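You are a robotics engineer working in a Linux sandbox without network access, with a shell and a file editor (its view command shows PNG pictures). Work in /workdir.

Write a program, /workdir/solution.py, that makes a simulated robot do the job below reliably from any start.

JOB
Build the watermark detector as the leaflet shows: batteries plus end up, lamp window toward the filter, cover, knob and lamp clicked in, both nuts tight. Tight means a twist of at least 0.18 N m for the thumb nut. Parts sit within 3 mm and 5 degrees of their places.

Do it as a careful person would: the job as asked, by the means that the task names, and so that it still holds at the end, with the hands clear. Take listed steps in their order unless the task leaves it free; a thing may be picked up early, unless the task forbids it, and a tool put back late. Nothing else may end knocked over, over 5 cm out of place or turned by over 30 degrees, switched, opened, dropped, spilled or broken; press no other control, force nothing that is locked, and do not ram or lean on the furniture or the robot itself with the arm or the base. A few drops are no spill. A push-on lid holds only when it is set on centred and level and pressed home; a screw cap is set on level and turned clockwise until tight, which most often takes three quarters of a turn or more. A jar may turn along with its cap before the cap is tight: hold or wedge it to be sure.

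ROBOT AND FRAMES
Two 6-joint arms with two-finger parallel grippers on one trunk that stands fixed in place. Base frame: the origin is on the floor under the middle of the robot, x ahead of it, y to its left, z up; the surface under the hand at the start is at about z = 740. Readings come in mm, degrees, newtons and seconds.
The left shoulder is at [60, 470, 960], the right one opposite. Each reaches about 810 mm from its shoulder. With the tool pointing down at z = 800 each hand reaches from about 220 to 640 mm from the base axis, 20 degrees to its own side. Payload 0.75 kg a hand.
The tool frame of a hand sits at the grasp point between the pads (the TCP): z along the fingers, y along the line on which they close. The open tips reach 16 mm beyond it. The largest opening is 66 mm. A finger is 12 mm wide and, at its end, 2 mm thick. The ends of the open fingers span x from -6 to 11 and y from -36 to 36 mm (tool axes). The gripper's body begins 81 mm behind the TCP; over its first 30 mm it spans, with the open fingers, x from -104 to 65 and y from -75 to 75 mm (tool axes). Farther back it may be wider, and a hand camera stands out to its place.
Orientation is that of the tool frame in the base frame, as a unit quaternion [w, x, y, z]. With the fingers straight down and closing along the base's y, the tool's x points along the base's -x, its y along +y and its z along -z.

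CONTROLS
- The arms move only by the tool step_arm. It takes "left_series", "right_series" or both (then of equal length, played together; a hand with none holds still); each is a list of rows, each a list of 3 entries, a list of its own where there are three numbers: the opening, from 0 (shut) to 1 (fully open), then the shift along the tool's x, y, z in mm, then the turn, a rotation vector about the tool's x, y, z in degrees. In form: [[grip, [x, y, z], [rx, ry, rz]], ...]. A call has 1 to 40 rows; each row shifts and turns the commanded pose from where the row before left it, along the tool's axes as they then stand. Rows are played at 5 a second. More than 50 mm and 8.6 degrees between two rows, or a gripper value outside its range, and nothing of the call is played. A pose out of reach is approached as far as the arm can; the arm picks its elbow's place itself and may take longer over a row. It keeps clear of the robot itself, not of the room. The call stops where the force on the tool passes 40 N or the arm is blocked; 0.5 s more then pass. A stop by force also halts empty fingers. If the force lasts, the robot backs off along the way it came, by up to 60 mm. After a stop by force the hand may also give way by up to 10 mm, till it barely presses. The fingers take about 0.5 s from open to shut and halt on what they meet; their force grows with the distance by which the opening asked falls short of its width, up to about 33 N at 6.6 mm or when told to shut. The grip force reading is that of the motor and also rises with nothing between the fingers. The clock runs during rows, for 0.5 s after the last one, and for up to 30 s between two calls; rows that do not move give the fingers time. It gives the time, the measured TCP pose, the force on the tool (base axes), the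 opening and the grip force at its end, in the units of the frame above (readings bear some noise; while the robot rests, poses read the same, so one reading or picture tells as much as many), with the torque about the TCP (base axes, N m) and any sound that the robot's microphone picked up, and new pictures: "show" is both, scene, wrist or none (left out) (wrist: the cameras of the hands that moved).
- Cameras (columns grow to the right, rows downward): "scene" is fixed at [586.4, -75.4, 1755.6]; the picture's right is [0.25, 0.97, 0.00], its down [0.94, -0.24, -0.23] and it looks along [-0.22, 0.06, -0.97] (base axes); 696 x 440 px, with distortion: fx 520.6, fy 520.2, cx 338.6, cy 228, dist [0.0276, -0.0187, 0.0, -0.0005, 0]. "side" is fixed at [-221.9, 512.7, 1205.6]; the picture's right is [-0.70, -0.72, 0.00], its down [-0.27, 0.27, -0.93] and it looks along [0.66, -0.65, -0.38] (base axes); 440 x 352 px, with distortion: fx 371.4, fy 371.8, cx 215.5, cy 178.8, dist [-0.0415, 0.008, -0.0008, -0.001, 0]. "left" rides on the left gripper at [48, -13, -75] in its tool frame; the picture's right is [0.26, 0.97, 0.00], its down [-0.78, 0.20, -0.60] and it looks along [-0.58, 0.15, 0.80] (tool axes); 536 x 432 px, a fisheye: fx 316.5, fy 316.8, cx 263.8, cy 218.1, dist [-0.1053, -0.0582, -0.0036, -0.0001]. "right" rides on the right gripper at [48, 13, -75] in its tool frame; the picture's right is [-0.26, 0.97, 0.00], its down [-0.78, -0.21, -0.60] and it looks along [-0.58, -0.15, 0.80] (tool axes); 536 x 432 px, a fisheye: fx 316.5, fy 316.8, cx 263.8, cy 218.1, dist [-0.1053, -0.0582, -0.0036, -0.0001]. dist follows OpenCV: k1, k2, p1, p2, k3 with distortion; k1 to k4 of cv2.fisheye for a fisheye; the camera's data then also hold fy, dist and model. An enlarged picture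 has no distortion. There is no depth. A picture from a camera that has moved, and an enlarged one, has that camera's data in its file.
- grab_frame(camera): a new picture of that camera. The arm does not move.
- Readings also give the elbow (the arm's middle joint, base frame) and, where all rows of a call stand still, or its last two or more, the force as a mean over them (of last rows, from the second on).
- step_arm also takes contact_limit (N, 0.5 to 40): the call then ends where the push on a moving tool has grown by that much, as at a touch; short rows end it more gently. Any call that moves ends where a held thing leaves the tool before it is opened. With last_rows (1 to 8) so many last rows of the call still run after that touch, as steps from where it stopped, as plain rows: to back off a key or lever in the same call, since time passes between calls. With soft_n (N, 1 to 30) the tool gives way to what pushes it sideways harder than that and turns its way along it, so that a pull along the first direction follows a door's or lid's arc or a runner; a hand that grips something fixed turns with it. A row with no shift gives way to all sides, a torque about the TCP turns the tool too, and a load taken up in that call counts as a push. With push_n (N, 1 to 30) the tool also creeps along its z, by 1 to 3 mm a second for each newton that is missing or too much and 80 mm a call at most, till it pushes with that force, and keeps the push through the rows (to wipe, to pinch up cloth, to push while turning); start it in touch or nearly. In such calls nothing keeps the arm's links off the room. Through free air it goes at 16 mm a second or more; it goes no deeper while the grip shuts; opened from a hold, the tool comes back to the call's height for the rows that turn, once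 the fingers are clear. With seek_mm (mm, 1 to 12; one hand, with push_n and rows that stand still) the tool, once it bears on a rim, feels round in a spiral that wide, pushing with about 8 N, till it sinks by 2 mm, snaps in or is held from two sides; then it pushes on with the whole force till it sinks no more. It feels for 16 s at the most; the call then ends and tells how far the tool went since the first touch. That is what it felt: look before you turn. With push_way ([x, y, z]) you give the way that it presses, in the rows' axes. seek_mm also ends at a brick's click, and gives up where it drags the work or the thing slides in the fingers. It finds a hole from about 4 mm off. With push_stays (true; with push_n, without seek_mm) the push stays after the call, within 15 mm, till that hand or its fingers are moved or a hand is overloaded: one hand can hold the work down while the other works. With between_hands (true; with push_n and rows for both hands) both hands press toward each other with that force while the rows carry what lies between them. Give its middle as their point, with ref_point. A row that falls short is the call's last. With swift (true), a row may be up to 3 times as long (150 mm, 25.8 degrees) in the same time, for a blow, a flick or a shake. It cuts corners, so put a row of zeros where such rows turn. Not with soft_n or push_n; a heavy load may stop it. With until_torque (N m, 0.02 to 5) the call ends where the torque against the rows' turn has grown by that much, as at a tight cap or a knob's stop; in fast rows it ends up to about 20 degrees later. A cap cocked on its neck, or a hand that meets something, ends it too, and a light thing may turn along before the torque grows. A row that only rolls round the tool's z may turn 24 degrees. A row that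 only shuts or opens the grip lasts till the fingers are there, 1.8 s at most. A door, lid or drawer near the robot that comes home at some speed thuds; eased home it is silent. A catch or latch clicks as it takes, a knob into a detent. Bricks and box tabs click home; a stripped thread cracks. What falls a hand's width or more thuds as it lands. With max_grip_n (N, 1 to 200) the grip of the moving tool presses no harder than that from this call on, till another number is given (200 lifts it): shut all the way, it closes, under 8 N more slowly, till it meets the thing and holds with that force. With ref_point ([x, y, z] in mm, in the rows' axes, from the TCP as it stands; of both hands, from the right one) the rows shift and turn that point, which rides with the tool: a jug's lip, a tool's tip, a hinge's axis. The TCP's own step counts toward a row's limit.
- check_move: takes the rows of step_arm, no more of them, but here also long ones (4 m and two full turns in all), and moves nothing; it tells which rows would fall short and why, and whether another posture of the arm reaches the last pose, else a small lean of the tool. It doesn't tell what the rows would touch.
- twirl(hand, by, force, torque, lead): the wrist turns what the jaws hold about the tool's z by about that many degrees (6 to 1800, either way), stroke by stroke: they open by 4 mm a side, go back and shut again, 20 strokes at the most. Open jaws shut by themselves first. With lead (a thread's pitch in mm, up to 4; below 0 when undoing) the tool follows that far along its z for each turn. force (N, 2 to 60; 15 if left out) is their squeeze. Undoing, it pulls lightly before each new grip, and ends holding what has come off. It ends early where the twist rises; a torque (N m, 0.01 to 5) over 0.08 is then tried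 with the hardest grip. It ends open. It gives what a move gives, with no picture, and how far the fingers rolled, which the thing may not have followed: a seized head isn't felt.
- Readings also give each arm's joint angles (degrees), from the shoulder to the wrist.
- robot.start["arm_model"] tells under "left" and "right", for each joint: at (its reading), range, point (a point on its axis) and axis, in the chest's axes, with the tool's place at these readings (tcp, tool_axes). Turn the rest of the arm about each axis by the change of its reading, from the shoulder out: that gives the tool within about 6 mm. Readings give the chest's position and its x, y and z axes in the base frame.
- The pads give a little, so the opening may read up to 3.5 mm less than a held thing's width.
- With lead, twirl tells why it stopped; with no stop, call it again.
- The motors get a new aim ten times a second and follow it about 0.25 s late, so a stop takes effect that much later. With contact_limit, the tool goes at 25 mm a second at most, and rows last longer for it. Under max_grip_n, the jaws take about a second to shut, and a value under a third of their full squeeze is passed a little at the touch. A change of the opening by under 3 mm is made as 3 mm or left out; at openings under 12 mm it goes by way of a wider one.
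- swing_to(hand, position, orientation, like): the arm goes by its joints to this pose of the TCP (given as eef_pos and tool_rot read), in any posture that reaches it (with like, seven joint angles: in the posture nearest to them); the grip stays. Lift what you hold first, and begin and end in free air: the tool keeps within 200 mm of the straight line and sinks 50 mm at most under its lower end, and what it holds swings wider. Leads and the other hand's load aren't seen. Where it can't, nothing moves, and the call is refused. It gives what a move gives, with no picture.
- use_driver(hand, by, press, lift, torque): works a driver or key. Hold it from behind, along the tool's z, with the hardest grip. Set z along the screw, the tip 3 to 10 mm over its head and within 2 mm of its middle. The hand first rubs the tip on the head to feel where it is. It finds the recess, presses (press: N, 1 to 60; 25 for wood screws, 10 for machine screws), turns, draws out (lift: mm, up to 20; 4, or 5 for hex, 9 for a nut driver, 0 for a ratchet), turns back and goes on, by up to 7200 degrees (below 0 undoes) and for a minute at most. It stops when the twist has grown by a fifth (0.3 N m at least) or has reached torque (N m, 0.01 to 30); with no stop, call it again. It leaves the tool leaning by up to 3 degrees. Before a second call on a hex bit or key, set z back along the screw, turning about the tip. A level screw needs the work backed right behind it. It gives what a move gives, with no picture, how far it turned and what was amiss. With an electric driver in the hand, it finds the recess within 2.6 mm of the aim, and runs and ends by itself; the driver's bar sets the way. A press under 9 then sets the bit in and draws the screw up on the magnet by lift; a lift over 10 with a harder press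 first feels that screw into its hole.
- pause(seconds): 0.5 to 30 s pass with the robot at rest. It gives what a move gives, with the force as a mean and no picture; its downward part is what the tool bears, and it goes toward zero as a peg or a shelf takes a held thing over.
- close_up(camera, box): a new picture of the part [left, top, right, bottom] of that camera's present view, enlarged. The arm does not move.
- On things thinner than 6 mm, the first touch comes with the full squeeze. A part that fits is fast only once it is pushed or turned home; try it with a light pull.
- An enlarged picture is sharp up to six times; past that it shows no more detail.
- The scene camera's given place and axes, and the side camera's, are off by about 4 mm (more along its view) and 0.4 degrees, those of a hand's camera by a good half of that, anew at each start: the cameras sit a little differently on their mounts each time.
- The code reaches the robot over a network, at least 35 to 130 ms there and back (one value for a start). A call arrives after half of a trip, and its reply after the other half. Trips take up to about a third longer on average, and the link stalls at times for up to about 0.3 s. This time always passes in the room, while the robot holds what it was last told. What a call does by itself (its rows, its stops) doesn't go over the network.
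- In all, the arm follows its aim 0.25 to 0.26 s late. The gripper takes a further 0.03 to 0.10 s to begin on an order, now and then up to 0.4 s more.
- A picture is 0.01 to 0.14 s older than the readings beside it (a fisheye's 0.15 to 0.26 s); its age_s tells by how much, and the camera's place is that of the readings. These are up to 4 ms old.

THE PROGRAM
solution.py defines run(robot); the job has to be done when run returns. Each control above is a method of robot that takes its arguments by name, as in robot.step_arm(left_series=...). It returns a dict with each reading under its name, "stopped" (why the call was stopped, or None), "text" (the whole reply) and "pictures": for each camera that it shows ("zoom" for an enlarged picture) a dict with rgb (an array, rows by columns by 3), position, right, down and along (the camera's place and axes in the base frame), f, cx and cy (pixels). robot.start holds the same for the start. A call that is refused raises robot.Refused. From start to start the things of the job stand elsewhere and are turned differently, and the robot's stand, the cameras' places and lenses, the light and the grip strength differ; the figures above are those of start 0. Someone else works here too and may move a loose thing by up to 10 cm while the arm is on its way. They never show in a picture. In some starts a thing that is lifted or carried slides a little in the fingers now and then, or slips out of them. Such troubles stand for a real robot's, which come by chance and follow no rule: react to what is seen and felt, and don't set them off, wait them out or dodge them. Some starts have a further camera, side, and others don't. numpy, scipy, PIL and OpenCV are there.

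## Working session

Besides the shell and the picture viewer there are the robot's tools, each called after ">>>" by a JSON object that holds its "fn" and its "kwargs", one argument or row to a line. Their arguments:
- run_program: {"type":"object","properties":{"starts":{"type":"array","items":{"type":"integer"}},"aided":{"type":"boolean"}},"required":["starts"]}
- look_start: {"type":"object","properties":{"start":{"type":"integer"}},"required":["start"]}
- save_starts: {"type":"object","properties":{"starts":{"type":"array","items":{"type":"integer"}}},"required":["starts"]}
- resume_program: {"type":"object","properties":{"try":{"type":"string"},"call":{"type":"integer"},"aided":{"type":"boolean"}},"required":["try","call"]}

Start 0 reads:
time_s: 0.0
left_eef_pos: [334.0, 117.5, 1048.3]
left_tool_rot: [-0.004, 0.001, 1.0, 0.004]
left_ft_force: [0.4, -0.3, 0.5]
left_ft_torque: [0.0, -0.02, 0.0]
left_finger_gap: 65.9
left_grip_force: 0.1
left_joint angles: [52.1, 18.0, 0.0, 67.9, 0.0, 94.7, 51.9]
left_elbow: [151.9, 352.1, 1227.0]
right_eef_pos: [267.0, -113.9, 1083.1]
right_tool_rot: [-0.003, -0.001, 1.0, -0.005]
right_ft_force: [0.6, 0.0, 0.5]
right_ft_torque: [0.01, 0.03, 0.02]
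right_finger_gap: 65.9
right_grip_force: 0.0
right_joint angles: [59.9, 11.3, 0.0, 71.0, 0.0, 98.4, 59.8]
right_elbow: [119.0, -369.2, 1243.1]
chest position: [-0.0, 0.0, 960.0]
chest axes: [[1.0, 0.0, 0.0], [0.0, 1.0, 0.0], [0.0, 0.0, 1.0]]
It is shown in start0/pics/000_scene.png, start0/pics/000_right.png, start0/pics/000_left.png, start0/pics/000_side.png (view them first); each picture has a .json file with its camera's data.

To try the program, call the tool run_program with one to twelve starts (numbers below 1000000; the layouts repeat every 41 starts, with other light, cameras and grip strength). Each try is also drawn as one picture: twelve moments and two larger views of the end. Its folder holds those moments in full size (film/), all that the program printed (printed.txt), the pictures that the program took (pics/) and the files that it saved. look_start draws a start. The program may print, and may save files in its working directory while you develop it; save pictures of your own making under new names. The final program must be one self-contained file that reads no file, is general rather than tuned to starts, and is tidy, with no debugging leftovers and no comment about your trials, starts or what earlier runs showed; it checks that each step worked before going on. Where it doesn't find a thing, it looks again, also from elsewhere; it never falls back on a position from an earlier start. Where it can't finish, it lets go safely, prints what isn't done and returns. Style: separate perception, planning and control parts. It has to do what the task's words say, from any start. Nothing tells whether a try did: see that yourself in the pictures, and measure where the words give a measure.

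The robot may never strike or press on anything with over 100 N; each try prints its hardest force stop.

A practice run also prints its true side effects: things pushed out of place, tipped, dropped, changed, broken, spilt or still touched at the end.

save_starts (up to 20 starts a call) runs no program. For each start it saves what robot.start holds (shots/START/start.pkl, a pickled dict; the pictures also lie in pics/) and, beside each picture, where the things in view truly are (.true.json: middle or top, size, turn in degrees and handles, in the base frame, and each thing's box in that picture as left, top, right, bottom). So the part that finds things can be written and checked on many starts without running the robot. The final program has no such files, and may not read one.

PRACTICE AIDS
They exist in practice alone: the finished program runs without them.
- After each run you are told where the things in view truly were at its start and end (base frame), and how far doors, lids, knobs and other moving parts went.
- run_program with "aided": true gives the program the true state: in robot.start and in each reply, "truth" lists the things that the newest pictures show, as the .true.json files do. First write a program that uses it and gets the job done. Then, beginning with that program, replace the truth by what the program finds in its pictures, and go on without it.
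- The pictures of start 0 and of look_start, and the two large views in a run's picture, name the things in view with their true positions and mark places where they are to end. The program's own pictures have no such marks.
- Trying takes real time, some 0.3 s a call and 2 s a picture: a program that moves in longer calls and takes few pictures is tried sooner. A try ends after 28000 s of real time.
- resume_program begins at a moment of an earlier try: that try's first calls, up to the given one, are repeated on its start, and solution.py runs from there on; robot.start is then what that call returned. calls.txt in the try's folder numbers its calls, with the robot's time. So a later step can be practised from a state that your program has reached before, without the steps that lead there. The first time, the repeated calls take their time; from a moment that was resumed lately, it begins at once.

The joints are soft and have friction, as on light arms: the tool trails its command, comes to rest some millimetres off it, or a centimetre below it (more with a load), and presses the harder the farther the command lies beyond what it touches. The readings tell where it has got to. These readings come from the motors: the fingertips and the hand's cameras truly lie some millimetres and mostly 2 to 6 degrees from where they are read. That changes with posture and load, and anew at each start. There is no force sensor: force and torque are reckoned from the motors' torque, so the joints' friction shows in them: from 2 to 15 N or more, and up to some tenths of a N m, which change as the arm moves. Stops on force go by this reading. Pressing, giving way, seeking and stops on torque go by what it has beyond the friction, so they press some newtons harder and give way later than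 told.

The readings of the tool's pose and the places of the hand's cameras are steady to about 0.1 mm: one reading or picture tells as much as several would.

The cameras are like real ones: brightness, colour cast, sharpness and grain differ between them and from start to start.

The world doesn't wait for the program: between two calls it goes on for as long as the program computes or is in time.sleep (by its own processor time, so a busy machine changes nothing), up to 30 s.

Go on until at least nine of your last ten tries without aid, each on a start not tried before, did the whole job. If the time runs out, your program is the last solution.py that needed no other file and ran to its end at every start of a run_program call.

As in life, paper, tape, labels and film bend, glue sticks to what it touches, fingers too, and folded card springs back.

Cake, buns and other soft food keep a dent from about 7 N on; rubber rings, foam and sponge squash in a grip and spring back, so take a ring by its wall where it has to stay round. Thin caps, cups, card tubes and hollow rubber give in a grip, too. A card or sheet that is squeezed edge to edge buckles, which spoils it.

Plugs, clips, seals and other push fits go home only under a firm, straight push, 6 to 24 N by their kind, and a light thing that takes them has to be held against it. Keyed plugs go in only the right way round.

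```bash
cd /workdir; ls -laR . | head -50; cat start0/pics/*.json; nproc; free -g; python3 -V; pip list 2>/dev/null
```

```text
.:
total 16
drwxr-xr-x  4 agent agent 4096 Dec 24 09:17 .
drwxr-xr-x 22 root  root  4096 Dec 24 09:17 ..
drwxr-xr-x  2 agent agent 4096 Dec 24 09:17 pics
drwxr-xr-x  3 agent agent 4096 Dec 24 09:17 start0

./pics:
total 8
drwxr-xr-x 2 agent agent 4096 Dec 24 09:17 .
drwxr-xr-x 4 agent agent 4096 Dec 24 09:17 ..

./start0:
total 12
drwxr-xr-x 3 agent agent 4096 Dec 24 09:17 .
drwxr-xr-x 4 agent agent 4096 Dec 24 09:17 ..
drwxr-xr-x 2 agent agent 4096 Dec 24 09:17 pics

./start0/pics:
total 1284
drwxr-xr-x 2 agent agent   4096 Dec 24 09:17 .
drwxr-xr-x 3 agent agent   4096 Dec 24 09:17 ..
-rw-r--r-- 1 agent agent    272 Jan  1  1970 000_left.json
-rw-r--r-- 1 agent agent 344744 Jan  1  1970 000_left.png
-rw-r--r-- 1 agent agent    274 Jan  1  1970 000_right.json
-rw-r--r-- 1 agent agent 296345 Jan  1  1970 000_right.png
-rw-r--r-- 1 agent agent    269 Jan  1  1970 000_scene.json
-rw-r--r-- 1 agent agent 382361 Jan  1  1970 000_scene.png
-rw-r--r-- 1 agent agent    276 Jan  1  1970 000_side.json
-rw-r--r-- 1 agent agent 256928 Jan  1  1970 000_side.png
{"position": [286.7, 104.2, 1123.3], "right": [-0.2537, 0.9672, 0.011], "down": [0.7793, 0.1976, 0.5947], "along": [0.573, 0.1594, -0.8038], "f": 316.5, "cx": 263.8, "cy": 218.1, "fy": 316.8, "dist": [-0.1053, -0.0582, -0.0036, -0.0001], "model": "fisheye", "age_s": 0.22}{"position": [219.8, -99.5, 1158.0], "right": [0.2548, 0.9669, -0.0106], "down": [0.7782, -0.1986, 0.5958], "along": [0.574, -0.16, -0.8031], "f": 316.5, "cx": 263.8, "cy": 218.1, "fy": 316.8, "dist": [-0.1053, -0.0582, -0.0036, -0.0001], "model": "fisheye", "age_s": 0.155}{"position": [586.4, -75.4, 1755.6], "right": [0.2478, 0.9688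, 0.0], "down": [0.9427, -0.2411, -0.2307], "along": [-0.2235, 0.0572, -0.973], "f": 520.6, "cx": 338.6, "cy": 228.0, "fy": 520.2, "dist": [0.0276, -0.0187, 0.0, -0.0005, 0], "model": "radial", "age_s": 0.02}{"position": [-221.9, 512.7, 1205.6], "right": [-0.6988, -0.7154, 0.0], "down": [-0.2716, 0.2653, -0.9251], "along": [0.6618, -0.6465, -0.3796], "f": 371.4, "cx": 215.5, "cy": 178.8, "fy": 371.8, "dist": [-0.0415, 0.008, -0.0008, -0.001, 0], "model": "radial", "age_s": 0.034}2
               total        used        free      shared  buff/cache   available
Mem:               3           0           3           0           0           3
Swap:              0           0           0
Python 3.13.15
```

View /workdir/start0/pics/000_scene.png

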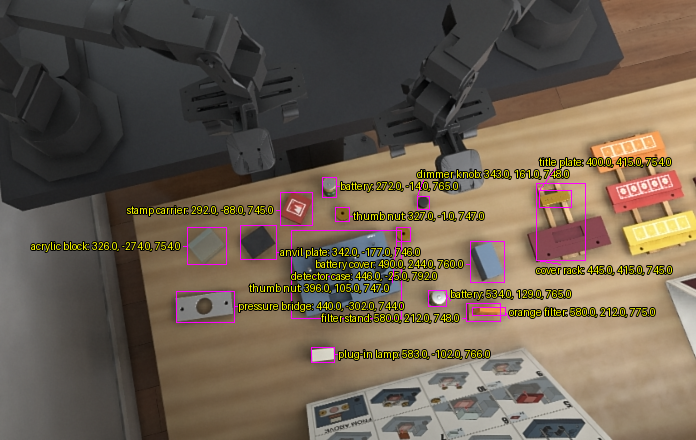

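View /workdir/start0/pics/000_right.png

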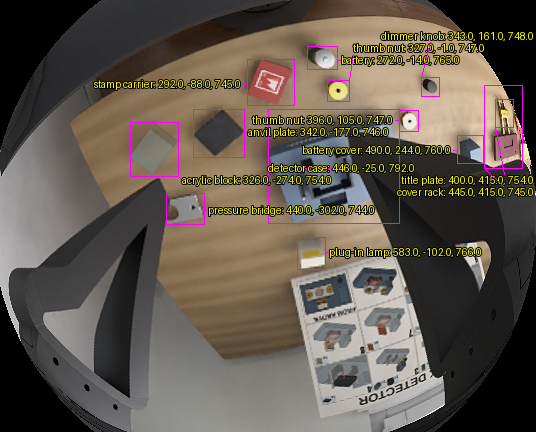

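View /workdir/start0/pics/000_left.png

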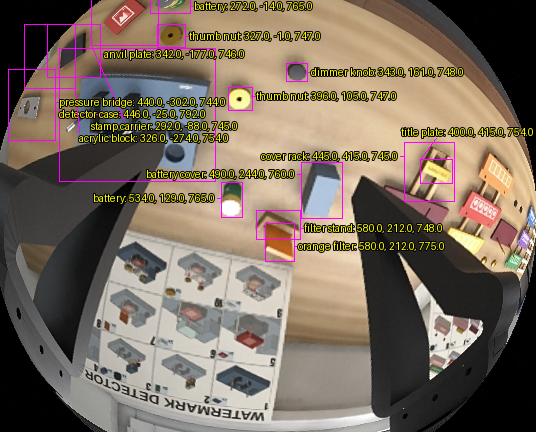

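View /workdir/start0/pics/000_side.png

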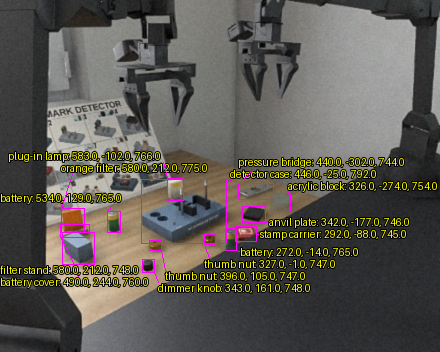

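>>> {"fn": "save_starts", "kwargs": {
  "starts": [0,1,2,3,4,5,6,7,8,9,10,11,12,13,14,15,16,17,18,19]
}}

```text
shots/0: start.pkl, pics/000_scene.true.json, pics/000_right.true.json, pics/000_left.true.json, pics/000_side.true.json
shots/1: start.pkl, pics/000_scene.true.json, pics/000_right.true.json, pics/000_left.true.json, pics/000_side.true.json
shots/2: start.pkl, pics/000_scene.true.json, pics/000_right.true.json, pics/000_left.true.json, pics/000_side.true.json
shots/3: start.pkl, pics/000_scene.true.json, pics/000_right.true.json, pics/000_left.true.json, pics/000_side.true.json
shots/4: start.pkl, pics/000_scene.true.json, pics/000_right.true.json, pics/000_left.true.json, pics/000_side.true.json
shots/5: start.pkl, pics/000_scene.true.json, pics/000_right.true.json, pics/000_left.true.json, pics/000_side.true.json
shots/6: start.pkl, pics/000_scene.true.json, pics/000_right.true.json, pics/000_left.true.json, pics/000_side.true.json
shots/7: start.pkl, pics/000_scene.true.json, pics/000_right.true.json, pics/000_left.true.json, pics/000_side.true.json
shots/8: start.pkl, pics/000_scene.true.json, pics/000_right.true.json, pics/000_left.true.json, pics/000_side.true.json
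shots/9: start.pkl, pics/000_scene.true.json, pics/000_right.true.json, pics/000_left.true.json, pics/000_side.true.json
shots/10: start.pkl, pics/000_scene.true.json, pics/000_right.true.json, pics/000_left.true.json, pics/000_side.true.json
shots/11: start.pkl, pics/000_scene.true.json, pics/000_right.true.json, pics/000_left.true.json, pics/000_side.true.json
shots/12: start.pkl, pics/000_scene.true.json, pics/000_right.true.json, pics/000_left.true.json, pics/000_side.true.json
shots/13: start.pkl, pics/000_scene.true.json, pics/000_right.true.json, pics/000_left.true.json, pics/000_side.true.json
shots/14: start.pkl, pics/000_scene.true.json, pics/000_right.true.json, pics/000_left.true.json, pics/000_side.true.json
shots/15: start.pkl, pics/000_scene.true.json, pics/000_right.true.json, pics/000_left.true.json, pics/000_side.true.json
shots/16: start.pkl, pics/000_scene.true.json, pics/000_right.true.json, pics/000_left.true.json, pics/000_side.true.json
shots/17: start.pkl, pics/000_scene.true.json, pics/000_right.true.json, pics/000_left.true.json, pics/000_side.true.json
shots/18: start.pkl, pics/000_scene.true.json, pics/000_right.true.json, pics/000_left.true.json, pics/000_side.true.json
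shots/19: start.pkl, pics/000_scene.true.json, pics/000_right.true.json, pics/000_left.true.json, pics/000_side.true.json
```

>>> {"fn": "save_starts", "kwargs": {
  "starts": [20,21,22,23,24,25,26,27,28,29,30,31,32,33,34,35,36,37,38,39]
}}

```text
shots/20: start.pkl, pics/000_scene.true.json, pics/000_right.true.json, pics/000_left.true.json, pics/000_side.true.json
shots/21: start.pkl, pics/000_scene.true.json, pics/000_right.true.json, pics/000_left.true.json, pics/000_side.true.json
shots/22: start.pkl, pics/000_scene.true.json, pics/000_right.true.json, pics/000_left.true.json, pics/000_side.true.json
shots/23: start.pkl, pics/000_scene.true.json, pics/000_right.true.json, pics/000_left.true.json, pics/000_side.true.json
shots/24: start.pkl, pics/000_scene.true.json, pics/000_right.true.json, pics/000_left.true.json, pics/000_side.true.json
shots/25: start.pkl, pics/000_scene.true.json, pics/000_right.true.json, pics/000_left.true.json, pics/000_side.true.json
shots/26: start.pkl, pics/000_scene.true.json, pics/000_right.true.json, pics/000_left.true.json, pics/000_side.true.json
shots/27: start.pkl, pics/000_scene.true.json, pics/000_right.true.json, pics/000_left.true.json, pics/000_side.true.json
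shots/28: start.pkl, pics/000_scene.true.json, pics/000_right.true.json, pics/000_left.true.json, pics/000_side.true.json
shots/29: start.pkl, pics/000_scene.true.json, pics/000_right.true.json, pics/000_left.true.json, pics/000_side.true.json
shots/30: start.pkl, pics/000_scene.true.json, pics/000_right.true.json, pics/000_left.true.json, pics/000_side.true.json
shots/31: start.pkl, pics/000_scene.true.json, pics/000_right.true.json, pics/000_left.true.json, pics/000_side.true.json
shots/32: start.pkl, pics/000_scene.true.json, pics/000_right.true.json, pics/000_left.true.json, pics/000_side.true.json
shots/33: start.pkl, pics/000_scene.true.json, pics/000_right.true.json, pics/000_left.true.json, pics/000_side.true.json
shots/34: start.pkl, pics/000_scene.true.json, pics/000_right.true.json, pics/000_left.true.json, pics/000_side.true.json
shots/35: start.pkl, pics/000_scene.true.json, pics/000_right.true.json, pics/000_left.true.json, pics/000_side.true.json
shots/36: start.pkl, pics/000_scene.true.json, pics/000_right.true.json, pics/000_left.true.json, pics/000_side.true.json
shots/37: start.pkl, pics/000_scene.true.json, pics/000_right.true.json, pics/000_left.true.json, pics/000_side.true.json
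shots/38: start.pkl, pics/000_scene.true.json, pics/000_right.true.json, pics/000_left.true.json, pics/000_side.true.json
shots/39: start.pkl, pics/000_scene.true.json, pics/000_right.true.json, pics/000_left.true.json, pics/000_side.true.json
```

```bash
cd /workdir; ls -R shots/0 shots/1; cat shots/0/pics/000_scene.true.json; python3 -c "
import pickle
s=pickle.load(open('shots/0/start.pkl','rb'))
for k,v in s.items():
    if k=='pictures':
        for c,p in v.items(): print(c,{a:(b if a!='rgb' else b.shape) for a,b in p.items()})
    else: print(k,repr(v))
import numpy,scipy,cv2,PIL
print(numpy.__version__,scipy.__version__,cv2.__version__,PIL.__version__)
"; python3 -c "import torch"; python3 -c "import sklearn"; python3 -c "import matplotlib"; which gcc g++ cc clang
```

```text
shots/0:
pics
start.pkl

shots/0/pics:
000_left.json
000_left.png
000_left.true.json
000_right.json
000_right.png
000_right.true.json
000_scene.json
000_scene.png
000_scene.true.json
000_side.json
000_side.png
000_side.true.json

shots/1:
pics
start.pkl

shots/1/pics:
000_left.json
000_left.png
000_left.true.json
000_right.json
000_right.png
000_right.true.json
000_scene.json
000_scene.png
000_scene.true.json
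000_side.json
000_side.png
000_side.true.json
{"time_s": 0.0, "things": [{"name": "detector case", "centre": [446.0, -25.0, 792.0], "size": [184.0, 120.0, 104.0], "yaw": -88.0, "tilt": 0, "foot_top_z": [740.0, 844.0], "box": [291, 230, 401, 318]}, {"name": "anvil plate", "centre": [342.0, -177.0, 746.0], "size": [54.0, 44.0, 12.0], "yaw": -68.0, "tilt": 0, "foot_top_z": [740.0, 752.0], "box": [240, 225, 276, 259]}, {"name": "stamp carrier", "centre": [292.0, -88.0, 745.0], "size": [54.0, 44.0, 10.0], "yaw": 142.0, "tilt": 0, "foot_top_z": [740.0, 750.0], "box": [280, 192, 312, 225]}, {"name": "acrylic block", "centre": [326.0, -274.0, 754.0], "size": [54.0, 44.0, 28.0], "yaw": 118.0, "tilt": 0, "foot_top_z": [740.0, 768.0], "box": [187, 227, 226, 264]}, {"name": "pressure bridge", "centre": [440.0, -302.0, 744.0], "size": [106.0, 44.0, 9.0], "yaw": 84.0, "tilt": 0, "foot_top_z": [740.0, 749.0], "box": [176, 291, 234, 322]}, {"name": "battery", "centre": [272.0, -14.0, 765.0], "size": [26.0, 26.0, 50.0], "yaw": 118.0, "tilt": 0, "foot_top_z": [740.0, 790.0], "box": [322, 177, 336, 197]}, {"name": "battery", "centre": [534.0, 129.0, 765.0], "size": [26.0, 26.0, 50.0], "yaw": 0.0, "tilt": 0, "foot_top_z": [740.0, 790.0], "box": [428, 290, 446, 306]}, {"name": "orange filter", "centre": [580.0, 212.0, 775.0], "size": [44.0, 8.0, 62.0], "yaw": -106.0, "tilt": 0, "foot_top_z": [744.0, 806.0], "box": [472, 307, 505, 315]}, {"name": "thumb nut", "centre": [327.0, -1.0, 747.0], "size": [27.0, 27.0, 14.0], "yaw": 52.0, "tilt": 0, "foot_top_z": [740.0, 754.0], "box": [335, 207, 349, 221]}, {"name": "thumb nut", "centre": [396.0, 105.0, 747.0], "size": [27.0, 27.0, 14.0], "yaw": -170.0, "tilt": 0, "foot_top_z": [740.0, 754.0], "box": [396, 227, 410, 241]}, {"name": "battery cover",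 "centre": [490.0, 244.0, 760.0], "size": [34.0, 64.0, 40.0], "yaw": 95.0, "tilt": 0, "foot_top_z": [740.0, 780.0], "box": [470, 241, 504, 282]}, {"name": "plug-in lamp", "centre": [583.0, -102.0, 766.0], "size": [40.0, 20.0, 52.0], "yaw": -98.0, "tilt": 0, "foot_top_z": [740.0, 792.0], "box": [311, 347, 334, 362]}, {"name": "dimmer knob", "centre": [343.0, 161.0, 748.0], "size": [22.0, 22.0, 16.0], "yaw": 134.0, "tilt": 0, "foot_top_z": [740.0, 756.0], "box": [417, 196, 429, 209]}, {"name": "filter stand", "centre": [580.0, 212.0, 748.0], "size": [60.0, 32.0, 16.0], "yaw": -106.0, "tilt": 0, "foot_top_z": [740.0, 756.0], "box": [466, 303, 500, 321]}, {"name": "title plate", "centre": [400.0, 415.0, 754.0], "size": [58.0, 20.0, 9.0], "yaw": -90.0, "tilt": 0, "foot_top_z": [750.0, 759.0], "box": [539, 190, 571, 207]}, {"name": "cover rack", "centre": [445.0, 415.0, 745.0], "size": [46.0, 150.0, 10.0], "yaw": -90.0, "tilt": 0, "foot_top_z": [740.0, 750.0], "box": [536, 183, 585, 260]}]}stopped None
text 'time_s: 0.0\nleft_eef_pos: [334.0, 117.5, 1048.3]\nleft_tool_rot: [-0.004, 0.001, 1.0, 0.004]\nleft_ft_force: [0.4, -0.3, 0.5]\nleft_ft_torque: [0.0, -0.02, 0.0]\nleft_finger_gap: 65.9\nleft_grip_force: 0.1\nleft_joint angles: [52.1, 18.0, 0.0, 67.9, 0.0, 94.7, 51.9]\nleft_elbow: [151.9, 352.1, 1227.0]\nright_eef_pos: [267.0, -113.9, 1083.1]\nright_tool_rot: [-0.003, -0.001, 1.0, -0.005]\nright_ft_force: [0.6, 0.0, 0.5]\nright_ft_torque: [0.01, 0.03, 0.02]\nright_finger_gap: 65.9\nright_grip_force: 0.0\nright_joint angles: [59.9, 11.3, 0.0, 71.0, 0.0, 98.4, 59.8]\nright_elbow: [119.0, -369.2, 1243.1]\nchest position: [-0.0, 0.0, 960.0]\nchest axes: [[1.0, 0.0, 0.0], [0.0, 1.0, 0.0], [0.0, 0.0, 1.0]]'
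time_s 0.0
left_eef_pos [334.0, 117.5, 1048.3]
left_tool_rot [-0.004, 0.001, 1.0, 0.004]
left_ft_force [0.4, -0.3, 0.5]
left_ft_torque [0.0, -0.02, 0.0]
left_finger_gap 65.9
left_grip_force 0.1
left_joint angles [52.1, 18.0, 0.0, 67.9, 0.0, 94.7, 51.9]
left_elbow [151.9, 352.1, 1227.0]
right_eef_pos [267.0, -113.9, 1083.1]
right_tool_rot [-0.003, -0.001, 1.0, -0.005]
right_ft_force [0.6, 0.0, 0.5]
right_ft_torque [0.01, 0.03, 0.02]
right_finger_gap 65.9
right_grip_force 0.0
right_joint angles [59.9, 11.3, 0.0, 71.0, 0.0, 98.4, 59.8]
right_elbow [119.0, -369.2, 1243.1]
chest position [-0.0, 0.0, 960.0]
chest axes [[1.0, 0.0, 0.0], [0.0, 1.0, 0.0], [0.0, 0.0, 1.0]]
scene {'position': array([ 586.4,  -75.4, 1755.6]), 'right': array([0.2478, 0.9688, 0.    ]), 'down': array([ 0.9427, -0.2411, -0.2307]), 'along': array([-0.2235,  0.0572, -0.973 ]), 'f': 520.6, 'cx': 338.6, 'cy': 228.0, 'fy': 520.2, 'dist': array([ 0.0276, -0.0187,  0.    , -0.0005,  0.    ]), 'model': 'radial', 'age_s': 0.02, 'rgb': (440, 696, 3)}
right {'position': array([ 219.8,  -99.5, 1158. ]), 'right': array([ 0.2548,  0.9669, -0.0106]), 'down': array([ 0.7782, -0.1986,  0.5958]), 'along': array([ 0.574 , -0.16  , -0.8031]), 'f': 316.5, 'cx': 263.8, 'cy': 218.1, 'fy': 316.8, 'dist': array([-1.053e-01, -5.820e-02, -3.600e-03, -1.000e-04]), 'model': 'fisheye', 'age_s': 0.155, 'rgb': (432, 536, 3)}
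left {'position': array([ 286.7,  104.2, 1123.3]), 'right': array([-0.2537,  0.9672,  0.011 ]), 'down': array([0.7793, 0.1976, 0.5947]), 'along': array([ 0.573 ,  0.1594, -0.8038]), 'f': 316.5, 'cx': 263.8, 'cy': 218.1, 'fy': 316.8, 'dist': array([-1.053e-01, -5.820e-02, -3.600e-03, -1.000e-04]), 'model': 'fisheye', 'age_s': 0.22, 'rgb': (432, 536, 3)}
side {'position': array([-221.9,  512.7, 1205.6]), 'right': array([-0.6988, -0.7154,  0.    ]), 'down': array([-0.2716,  0.2653, -0.9251]), 'along': array([ 0.6618, -0.6465, -0.3796]), 'f': 371.4, 'cx': 215.5, 'cy': 178.8, 'fy': 371.8, 'dist': array([-0.0415,  0.008 , -0.0008, -0.001 ,  0.    ]), 'model': 'radial', 'age_s': 0.034, 'rgb': (352, 440, 3)}
arm_model {'left': {'at': [52.12, 18.01, 0.0, 67.93, 0.01, 94.74, 51.93], 'range': [[-175.0, 175.0], [-104.0, 70.0], [0.0, 0.0], [2.0, 178.0], [-175.0, 175.0], [-105.0, 126.0], [-175.0, 175.0]], 'point': [[60.0, 470.0, -48.0], [60.0, 470.0, 0.0], [60.0, 470.0, 0.0], [151.7, 352.1, 266.9], [274.2, 194.6, 281.1], [335.4, 115.9, 288.1], [334.7, 116.8, 183.4]], 'axis': [[0.0, 0.0, -1.0], [0.7893, 0.614, 0.0], [0.0, 0.0, 0.0], [0.7893, 0.614, 0.0], [-0.6124, 0.7874, -0.0709], [0.7893, 0.6139, -0.0001], [0.0074, -0.0093, 0.9999]], 'slides': [False, False, False, False, False, False, False], 'tcp': [334.0, 117.7, 88.4], 'tool_axes': [[-1.0, 0.0025, 0.0066], [0.0026, 1.0, 0.0093], [-0.0066, 0.0093, -0.9999]]}, 'right': {'at': [59.86, 11.27, 0.0, 71.02, -0.03, 98.42, 59.75], 'range': [[-175.0, 175.0], [-104.0, 70.0], [0.0, 0.0], [2.0, 178.0], [-175.0, 175.0], [-105.0, 126.0], [-175.0, 175.0]], 'point': [[60.0, -470.0, -48.1], [60.0, -470.0, 0.0], [60.0, -470.0, 0.0], [118.8, -368.8, 282.6], [218.3, -197.4, 309.4], [268.0, -111.7, 322.8], [267.4, -112.8, 218.1]], 'axis': [[0.0, 0.0, 1.0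], [-0.8648, 0.5021, 0.0], [0.0, 0.0, 0.0], [-0.8648, 0.5021, 0.0], [0.4975, 0.857, 0.1342], [-0.8648, 0.5021, -0.0004], [-0.0058, -0.0109, -0.9999]], 'slides': [False, False, False, False, False, False, False], 'tcp': [266.9, -113.9, 123.1], 'tool_axes': [[-1.0, -0.0011, 0.005], [-0.0011, 0.9999, -0.0109], [-0.005, -0.0109, -0.9999]]}}
2.3.5 1.16.1 4.12.0 12.3.0Traceback (most recent call last):
  File "<string>", line 1, in <module>
    import torch
ModuleNotFoundError: No module named 'torch'
Traceback (most recent call last):
  File "<string>", line 1, in <module>
    import sklearn
ModuleNotFoundError: No module named 'sklearn'
Traceback (most recent call last):
  File "<string>", line 1, in <module>
    import matplotlib
ModuleNotFoundError: No module named 'matplotlib'
which: no gcc in (/usr/local/sbin:/usr/local/bin:/usr/sbin:/usr/bin:/sbin:/bin)
which: no g++ in (/usr/local/sbin:/usr/local/bin:/usr/sbin:/usr/bin:/sbin:/bin)
which: no cc in (/usr/local/sbin:/usr/local/bin:/usr/sbin:/usr/bin:/sbin:/bin)
which: no clang in (/usr/local/sbin:/usr/local/bin:/usr/sbin:/usr/bin:/sbin:/bin)
```

View /workdir/shots/0/pics/000_scene.png

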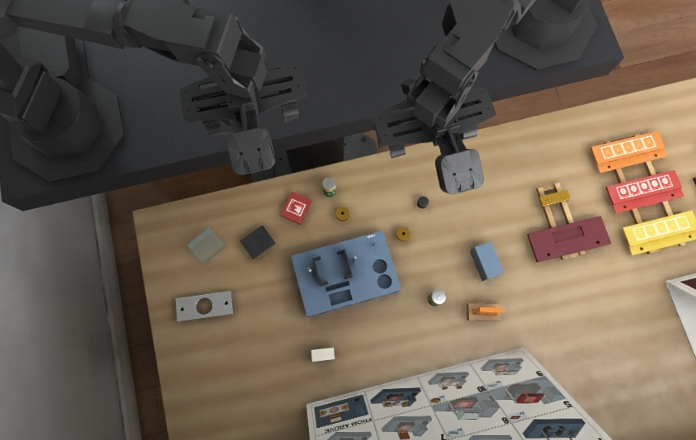

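```bash
cd /workdir; mkdir -p dev view; cat > dev/montage.py <<'E'
import cv2,numpy as np,sys
def montage(ims,cols,out,scale=1):
    h=max(i.shape[0] for i in ims); w=max(i.shape[1] for i in ims)
    rows=(len(ims)+cols-1)//cols
    M=np.zeros((rows*h,cols*w,3),np.uint8)
    for k,i in enumerate(ims):
        M[(k//cols)*h:(k//cols)*h+i.shape[0],(k%cols)*w:(k%cols)*w+i.shape[1]]=i
    if scale!=1: M=cv2.resize(M,None,fx=scale,fy=scale,interpolation=cv2.INTER_AREA if scale<1 else cv2.INTER_CUBIC)
    cv2.imwrite(out,M)
if __name__=='__main__':
    montage([cv2.imread(f) for f in sys.argv[4:]],int(sys.argv[2]),sys.argv[1],float(sys.argv[3]))
E
python3 dev/montage.py view/m.png 3 0.8 shots/{1,2,3,4,5,6,7,8,9}/pics/000_scene.png
python3 - <<'E'
import json,pickle
for s in range(40):
    t=json.load(open(f'shots/{s}/pics/000_scene.true.json'))['things']
    st=pickle.load(open(f'shots/{s}/start.pkl','rb'))
    if s<12: print(s,list(st['pictures']),st['pictures']['scene']['position'],st['chest position'],'|',' '.join(f"{x['name']}:{[int(v) for v in x['centre'][:2]]},{int(x['yaw'])}{'' if x['tilt']==0 else 'T%d'%x['tilt']}" for x in t).replace(', ',','))
import collections
d=collections.defaultdict(set)
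for s in range(40):
    for x in json.load(open(f'shots/{s}/pics/000_scene.true.json'))['things']:
        d[x['name']].add((tuple(x['size']),x['tilt'],tuple(x['foot_top_z']),tuple(k for k in x if k not in('name','centre','size','yaw','tilt','foot_top_z','box'))))
for k,v in d.items(): print(k,v)
E
```

```text
0 ['scene', 'right', 'left', 'side'] [ 586.4  -75.4 1755.6] [-0.0, 0.0, 960.0] | detector case:[446,-25],-88 anvil plate:[342,-177],-68 stamp carrier:[292,-88],142 acrylic block:[326,-274],118 pressure bridge:[440,-302],84 battery:[272,-14],118 battery:[534,129],0 orange filter:[580,212],-106 thumb nut:[327,-1],52 thumb nut:[396,105],-170 battery cover:[490,244],95 plug-in lamp:[583,-102],-98 dimmer knob:[343,161],134 filter stand:[580,212],-106 title plate:[400,415],-90 cover rack:[445,415],-90
1 ['scene', 'right', 'left', 'side'] [ 216.4 -175.9 1762.4] [0.1, 0.1, 960.0] | detector case:[486,105],47 anvil plate:[389,-87],103 stamp carrier:[414,-174],78 acrylic block:[525,-129],-32 pressure bridge:[550,-238],-14 battery:[591,-51],-116 battery:[359,304],104 orange filter:[630,274],-88 thumb nut:[312,93],60 thumb nut:[507,354],41 battery cover:[658,350],98 plug-in lamp:[623,190],-94 dimmer knob:[435,417],-19 title plate:[450,515],-90 cover rack:[495,515],-90 album cover:[535,515],-90
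2 ['scene', 'right', 'left', 'side'] [ 333.7  200.5 1731. ] [0.0, -0.2, 960.1] | detector case:[511,-115],-177 anvil plate:[452,-249],145 stamp carrier:[512,-329],81 acrylic block:[308,-231],87 pressure bridge:[615,-266],-52 battery:[359,-64],-93 battery:[359,43],34 orange filter:[514,102],-117 thumb nut:[561,19],-98 thumb nut:[659,-115],-170 battery cover:[427,0],3 plug-in lamp:[651,63],118 dimmer knob:[429,134],100 filter stand:[514,102],-117
3 ['scene', 'right', 'left', 'side'] [ 372.7 -171.4 1738.3] [0.1, -0.1, 960.0] | detector case:[515,34],-150 anvil plate:[506,-247],12 stamp carrier:[539,-116],-90 acrylic block:[641,-197],16 pressure bridge:[390,-243],-55 battery:[366,3],44 battery:[336,-101],141 orange filter:[588,207],-93 thumb nut:[364,85],-66 thumb nut:[397,-141],6 battery cover:[337,299],-9 plug-in lamp:[427,180],-6 dimmer knob:[595,272],-15 filter stand:[588,207],-93 title plate:[450,465],-90
4 ['scene', 'right', 'left', 'side'] [  -9.7  -96.6 2045.9] [0.0, -0.0, 960.0] | detector case:[449,-77],-89 anvil plate:[433,-355],-81 stamp carrier:[521,-284],30 acrylic block:[293,-177],-105 pressure bridge:[300,-297],-55 battery:[350,7],103 battery:[618,143],-122 orange filter:[464,139],-121 thumb nut:[266,112],-68 thumb nut:[448,249],-76 battery cover:[590,-40],163 plug-in lamp:[297,57],83 dimmer knob:[430,69],113 filter stand:[464,139],-121 title plate:[400,365],-90 cover rack:[445,365],-90
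5 ['scene', 'right', 'left', 'side'] [ 212.7   90.4 1814.9] [-0.1, 0.1, 960.1] | detector case:[504,87],-59 anvil plate:[298,-193],-133 stamp carrier:[595,-126],-93 acrylic block:[626,-269],-90 pressure bridge:[406,-281],-28 battery:[472,-54],89 battery:[349,27],128 orange filter:[496,250],-87 thumb nut:[381,-81],-42 thumb nut:[309,-21],-177 battery cover:[396,342],-123 plug-in lamp:[707,329],179 dimmer knob:[320,110],13 filter stand:[496,250],-87 title plate:[400,465],-90
6 ['scene', 'right', 'left', 'side'] [ 130.6   48.8 1789. ] [-0.1, 0.1, 959.9] | detector case:[456,-46],168 anvil plate:[319,-280],32 stamp carrier:[278,-93],33 acrylic block:[401,106],-87 pressure bridge:[550,-231],138 battery:[478,99],120 battery:[271,35],-153 orange filter:[439,267],-122 thumb nut:[344,-173],6 thumb nut:[365,199],66 battery cover:[310,288],-150 plug-in lamp:[550,274],49 dimmer knob:[347,105],-93 filter stand:[439,267],-122 title plate:[400,415],-90 cover rack:[445,415],-90
7 ['scene', 'right', 'left', 'side'] [ 273.5  -64.6 1815.6] [-0.0, 0.0, 960.0] | detector case:[534,-73],-139 anvil plate:[633,-341],-6 stamp carrier:[334,-304],-69 acrylic block:[349,-130],38 pressure bridge:[487,-304],-150 battery:[364,134],126 battery:[524,142],152 orange filter:[601,190],-68 thumb nut:[309,158],-51 thumb nut:[371,-23],-150 battery cover:[463,255],-88 plug-in lamp:[500,-215],86 dimmer knob:[356,78],-84
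8 ['scene', 'right', 'left', 'side'] [ 508.6 -277.5 1771.7] [0.2, 0.2, 959.9] | detector case:[402,-68],-159 anvil plate:[578,-152],57 stamp carrier:[332,-296],15 acrylic block:[431,-352],116 pressure bridge:[556,-314],-133 battery:[261,221],-173 battery:[360,62],-85 orange filter:[586,142],-74 thumb nut:[436,167],109 thumb nut:[417,-204],12 battery cover:[378,214],173 plug-in lamp:[517,229],-111 dimmer knob:[391,335],-119 filter stand:[586,142],-74
9 ['scene', 'right', 'left', 'side'] [ 195.   -84.7 1832.2] [-0.1, 0.0, 959.9] | detector case:[573,-163],-74 anvil plate:[506,-381],-108 stamp carrier:[411,-411],-117 acrylic block:[406,-129],11 pressure bridge:[667,-432],64 battery:[312,23],38 battery:[303,-64],105 orange filter:[597,34],-93 thumb nut:[379,100],-23 thumb nut:[412,-37],-52 battery cover:[377,-272],100 plug-in lamp:[519,12],7 dimmer knob:[514,102],42 title plate:[450,265],-90 cover rack:[495,265],-90 album cover:[535,265],-90
10 ['scene', 'right', 'left', 'side'] [-106.6   68.6 2113.2] [-0.1, -0.1, 960.0] | detector case:[500,-2],52 anvil plate:[337,-153],-18 stamp carrier:[398,-307],-32 acrylic block:[308,-295],-130 pressure bridge:[544,-200],-111 battery:[289,-5],-161 battery:[321,142],130 orange filter:[546,236],-103 thumb nut:[349,13],-107 thumb nut:[396,144],-116 battery cover:[624,341],143 plug-in lamp:[305,82],121 dimmer knob:[336,-90],-12 filter stand:[546,236],-103 title plate:[400,415],-90 cover rack:[445,415],-90
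11 ['scene', 'right', 'left', 'side'] [  25.4  -56.  1723.1] [0.0, -0.1, 960.0] | detector case:[406,37],-87 anvil plate:[289,-127],96 stamp carrier:[332,-199],175 acrylic block:[280,148],-101 pressure bridge:[473,-168],-52 battery:[288,260],15 battery:[523,79],1 orange filter:[517,285],-118 thumb nut:[469,181],-56 thumb nut:[312,-290],-149 battery cover:[534,-52],53 plug-in lamp:[424,261],-22 dimmer knob:[549,152],-177 filter stand:[517,285],-118 detector leaflet:[711,-21],-88 title plate:[350,465],-90
detector case {((184.0, 120.0, 104.0), 0, (740.0, 844.0), ())}
anvil plate {((54.0, 44.0, 12.0), 0, (740.0, 752.0), ())}
stamp carrier {((54.0, 44.0, 10.0), 0, (740.0, 750.0), ())}
acrylic block {((54.0, 44.0, 28.0), 0, (740.0, 768.0), ())}
pressure bridge {((106.0, 44.0, 9.0), 0, (740.0, 749.0), ())}
battery {((26.0, 26.0, 50.0), 0, (740.0, 790.0), ())}
orange filter {((44.0, 8.0, 62.0), 0, (744.0, 806.0), ())}
thumb nut {((27.0, 27.0, 14.0), 0, (740.0, 754.0), ())}
battery cover {((34.0, 64.0, 40.0), 0, (740.0, 780.0), ())}
plug-in lamp {((40.0, 20.0, 52.0), 0, (740.0, 792.0), ())}
dimmer knob {((22.0, 22.0, 16.0), 0, (740.0, 756.0), ())}
filter stand {((60.0, 32.0, 16.0), 0, (740.0, 756.0), ())}
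title plate {((58.0, 20.0, 9.0), 0, (750.0, 759.0), ())}
cover rack {((46.0, 150.0, 10.0), 0, (740.0, 750.0), ())}
album cover {((150.0, 58.0, 7.0), 0, (750.0, 757.0), ())}
detector leaflet {((420.0, 193.0, 265.0), 0, (740.0, 1005.0), ())}
orange album leaf {((144.0, 56.0, 6.0), 0, (750.0, 756.0), ())}
red album leaf {((144.0, 56.0, 6.0), 0, (750.0, 756.0), ())}
leaf rack {((74.0, 240.0, 10.0), 0, (740.0, 750.0), ())}
```

View /workdir/view/m.png

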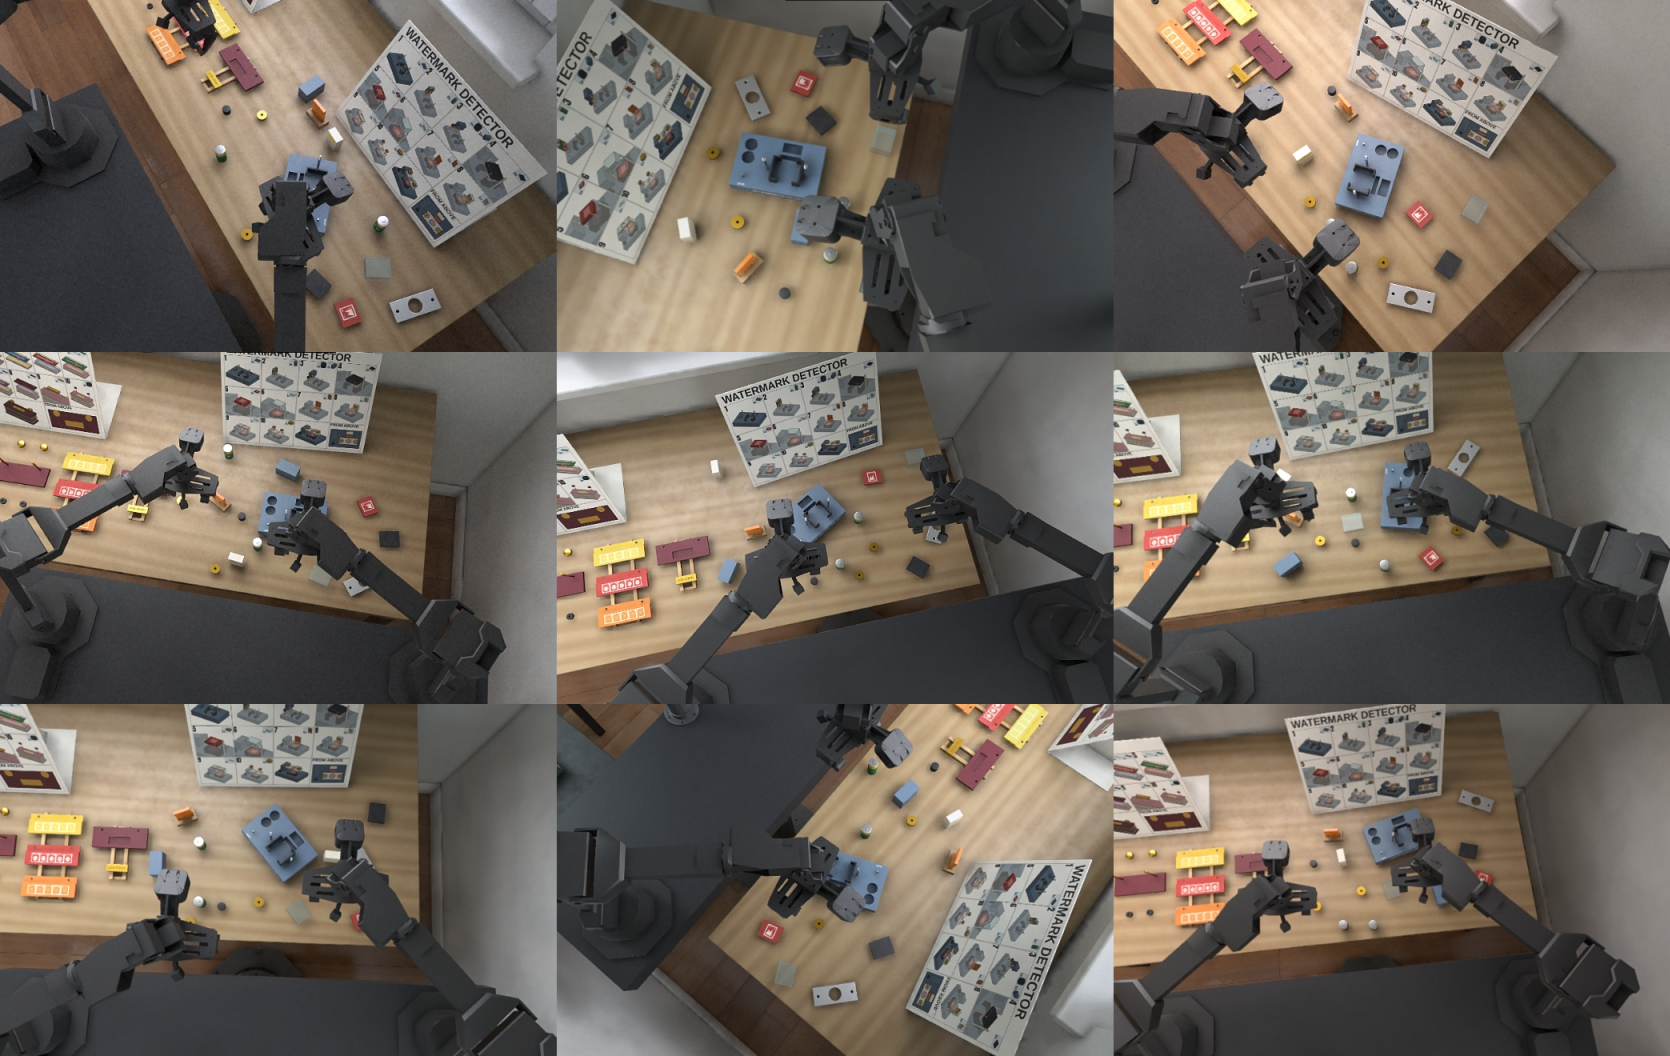

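```bash
cd /workdir; cat > solution.py <<'E'
import numpy as np, time, os, sys
def run(robot):
    print([a for a in dir(robot) if not a.startswith('_')])
    r=robot.close_up(camera='scene',box=[415,15,696,315])
    print(r['text'],{k:(v if k!='rgb' else v.shape) for k,v in r['pictures']['zoom'].items()}, r.keys())
    for b in ([440,40,560,160],[500,90,620,210],[560,140,680,260],[420,100,540,220],[480,180,600,300]):
        r=robot.close_up(camera='scene',box=b)
        print(r['text'],{k:(v if k!='rgb' else v.shape) for k,v in r['pictures']['zoom'].items()})
E
```

```text
(no output)
```

>>> {"fn": "run_program", "kwargs": {
  "starts": [1],
  "aided": true
}}

```text
start 1: the program ran to its end; ended at 1 s after 6 calls; force stops 0; side effects: none; picture: runs/003_start1/film.png
truly, at the start (base frame, mm): detector case middle [486.0, 105.0, 792.0], turned 47.0 degrees; anvil plate middle [389.0, -87.0, 746.0], turned 103.0 degrees; stamp carrier middle [414.0, -174.0, 745.0], turned 78.0 degrees; acrylic block middle [525.0, -129.0, 754.0], turned -32.0 degrees; pressure bridge middle [550.0, -238.0, 744.0], turned -14.0 degrees; battery middle [591.0, -51.0, 765.0], turned -116.0 degrees; battery middle [359.0, 304.0, 765.0], turned 104.0 degrees; orange filter middle [630.0, 274.0, 775.0], turned -88.0 degrees; thumb nut middle [312.0, 93.0, 747.0], turned 60.0 degrees; thumb nut middle [507.0, 354.0, 747.0], turned 41.0 degrees; battery cover middle [658.0, 350.0, 760.0], turned 98.0 degrees; plug-in lamp middle [623.0, 190.0, 766.0], turned -94.0 degrees; dimmer knob middle [435.0, 417.0, 748.0], turned -19.0 degrees; title plate middle [450.0, 515.0, 754.0], turned -90.0 degrees; cover rack middle [495.0, 515.0, 745.0], turned -90.0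 degrees; album cover middle [535.0, 515.0, 753.0], turned -90.0 degrees
truly, at the end (base frame, mm): detector case middle [486.0, 105.0, 792.0], turned 47.0 degrees; anvil plate middle [389.0, -87.0, 746.0], turned 103.0 degrees; stamp carrier middle [414.0, -174.0, 745.0], turned 78.0 degrees; acrylic block middle [525.0, -129.0, 754.0], turned -32.0 degrees; pressure bridge middle [550.0, -238.0, 744.0], turned -14.0 degrees; battery middle [591.0, -51.0, 765.0], turned -116.0 degrees; battery middle [359.0, 304.0, 765.0], turned 104.0 degrees; orange filter middle [630.0, 274.0, 775.0], turned -88.0 degrees; thumb nut middle [312.0, 93.0, 747.0], turned 60.0 degrees; thumb nut middle [507.0, 354.0, 747.0], turned 41.0 degrees; battery cover middle [658.0, 350.0, 760.0], turned 98.0 degrees; plug-in lamp middle [623.0, 190.0, 766.0], turned -94.0 degrees; dimmer knob middle [435.0, 417.0, 748.0], turned -19.0 degrees; title plate middle [450.0, 515.0, 754.0], turned -90.0 degrees; cover rack middle [495.0, 515.0, 745.0], turned -90.0 degrees; album cover middle [535.0, 515.0, 753.0], turned -90.0 degrees
['Refused', 'start']
1.47 times; it has an f, cx and cy of its own {'position': array([ 216.4, -175.9, 1762.4]), 'right': array([ 0.8571, -0.5151,  0.    ]), 'down': array([-0.4756, -0.7913, -0.3843]), 'along': array([ 0.1979,  0.3294, -0.9232]), 'f': 806.9, 'cx': 167.3, 'cy': 312.5, 'age_s': 0.024, 'rgb': (441, 696, 3)} dict_keys(['stopped', 'text', '1.47 times; it has an f, cx and cy of its own', 'truth', 'pictures'])
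3.68 times; it has an f, cx and cy of its own {'position': array([ 216.4, -175.9, 1762.4]), 'right': array([ 0.8571, -0.5151,  0.    ]), 'down': array([-0.4756, -0.7913, -0.3843]), 'along': array([ 0.1979,  0.3294, -0.9232]), 'f': 2016.7, 'cx': -243.8, 'cy': 689.8, 'age_s': 0.034, 'rgb': (441, 696, 3)}
3.68 times; it has an f, cx and cy of its own {'position': array([ 216.4, -175.9, 1762.4]), 'right': array([ 0.8571, -0.5151,  0.    ]), 'down': array([-0.4756, -0.7913, -0.3843]), 'along': array([ 0.1979,  0.3294, -0.9232]), 'f': 2018.2, 'cx': -463.5, 'cy': 506.6, 'age_s': 0.035, 'rgb': (441, 696, 3)}
3.68 times; it has an f, cx and cy of its own {'position': array([ 216.4, -175.9, 1762.4]), 'right': array([ 0.8571, -0.5151,  0.    ]), 'down': array([-0.4756, -0.7913, -0.3843]), 'along': array([ 0.1979,  0.3294, -0.9232]), 'f': 2019.5, 'cx': -627.1, 'cy': 323.1, 'age_s': 0.035, 'rgb': (441, 696, 3)}
3.67 times; it has an f, cx and cy of its own {'position': array([ 216.4, -175.9, 1762.4]), 'right': array([ 0.8571, -0.5151,  0.    ]), 'down': array([-0.4756, -0.7913, -0.3843]), 'along': array([ 0.1979,  0.3294, -0.9232]), 'f': 2014.0, 'cx': -170.3, 'cy': 469.9, 'age_s': 0.036, 'rgb': (441, 696, 3)}
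3.68 times; it has an f, cx and cy of its own {'position': array([ 216.4, -175.9, 1762.4]), 'right': array([ 0.8571, -0.5151,  0.    ]), 'down': array([-0.4756, -0.7913, -0.3843]), 'along': array([ 0.1979,  0.3294, -0.9232]), 'f': 2015.4, 'cx': -389.9, 'cy': 176.1, 'age_s': 0.036, 'rgb': (441, 696, 3)}
```

```bash
cd /workdir; ls -R runs/003_start1; cat runs/003_start1/calls.txt; python3 - <<'E'
import cv2,glob,json,numpy as np
fs=sorted(glob.glob('runs/003_start1/pics/*zoom.png'))
print(fs)
# stitch in one plane
W=np.zeros((1500,1500,3),np.uint8)
for f in fs:
    j=json.load(open(f[:-4]+'.json')); im=cv2.imread(f)
    s=2400/j['f']
    M=np.array([[s,0,-s*j['cx']-330],[0,s,-s*j['cy']+1020]])
    o=cv2.warpAffine(im,M,(1500,1500),flags=cv2.INTER_CUBIC); m=cv2.warpAffine(np.ones(im.shape[:2],np.uint8),M,(1500,1500),flags=0)
    m=cv2.erode(m,np.ones((5,5),np.uint8))
    W[m>0]=o[m>0]
W=cv2.warpAffine(W,cv2.getRotationMatrix2D((600,750),52,1.2),(1500,1500))
cv2.imwrite('view/m.png',W)
E
```

```text
runs/003_start1:
calls.txt
film
film.png
pics
printed.txt
solution.py

runs/003_start1/film:
00_0s.png
01_0s.png
02_0s.png
03_0s.png
04_0s.png
05_0s.png
06_1s.png
07_1s.png
08_1s.png
09_1s.png
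10_1s.png
11_1s.png

runs/003_start1/pics:
000_left.json
000_left.png
000_right.json
000_right.png
000_scene.json
000_scene.png
000_side.json
000_side.png
001_zoom.json
001_zoom.png
002_zoom.json
002_zoom.png
003_zoom.json
003_zoom.png
004_zoom.json
004_zoom.png
005_zoom.json
005_zoom.png
006_zoom.json
006_zoom.png
1 0.1 s close_up
2 0.2 s close_up
3 0.3 s close_up
4 0.4 s close_up
5 0.5 s close_up
6 0.6 s close_up
['runs/003_start1/pics/001_zoom.png', 'runs/003_start1/pics/002_zoom.png', 'runs/003_start1/pics/003_zoom.png', 'runs/003_start1/pics/004_zoom.png', 'runs/003_start1/pics/005_zoom.png', 'runs/003_start1/pics/006_zoom.png']
```

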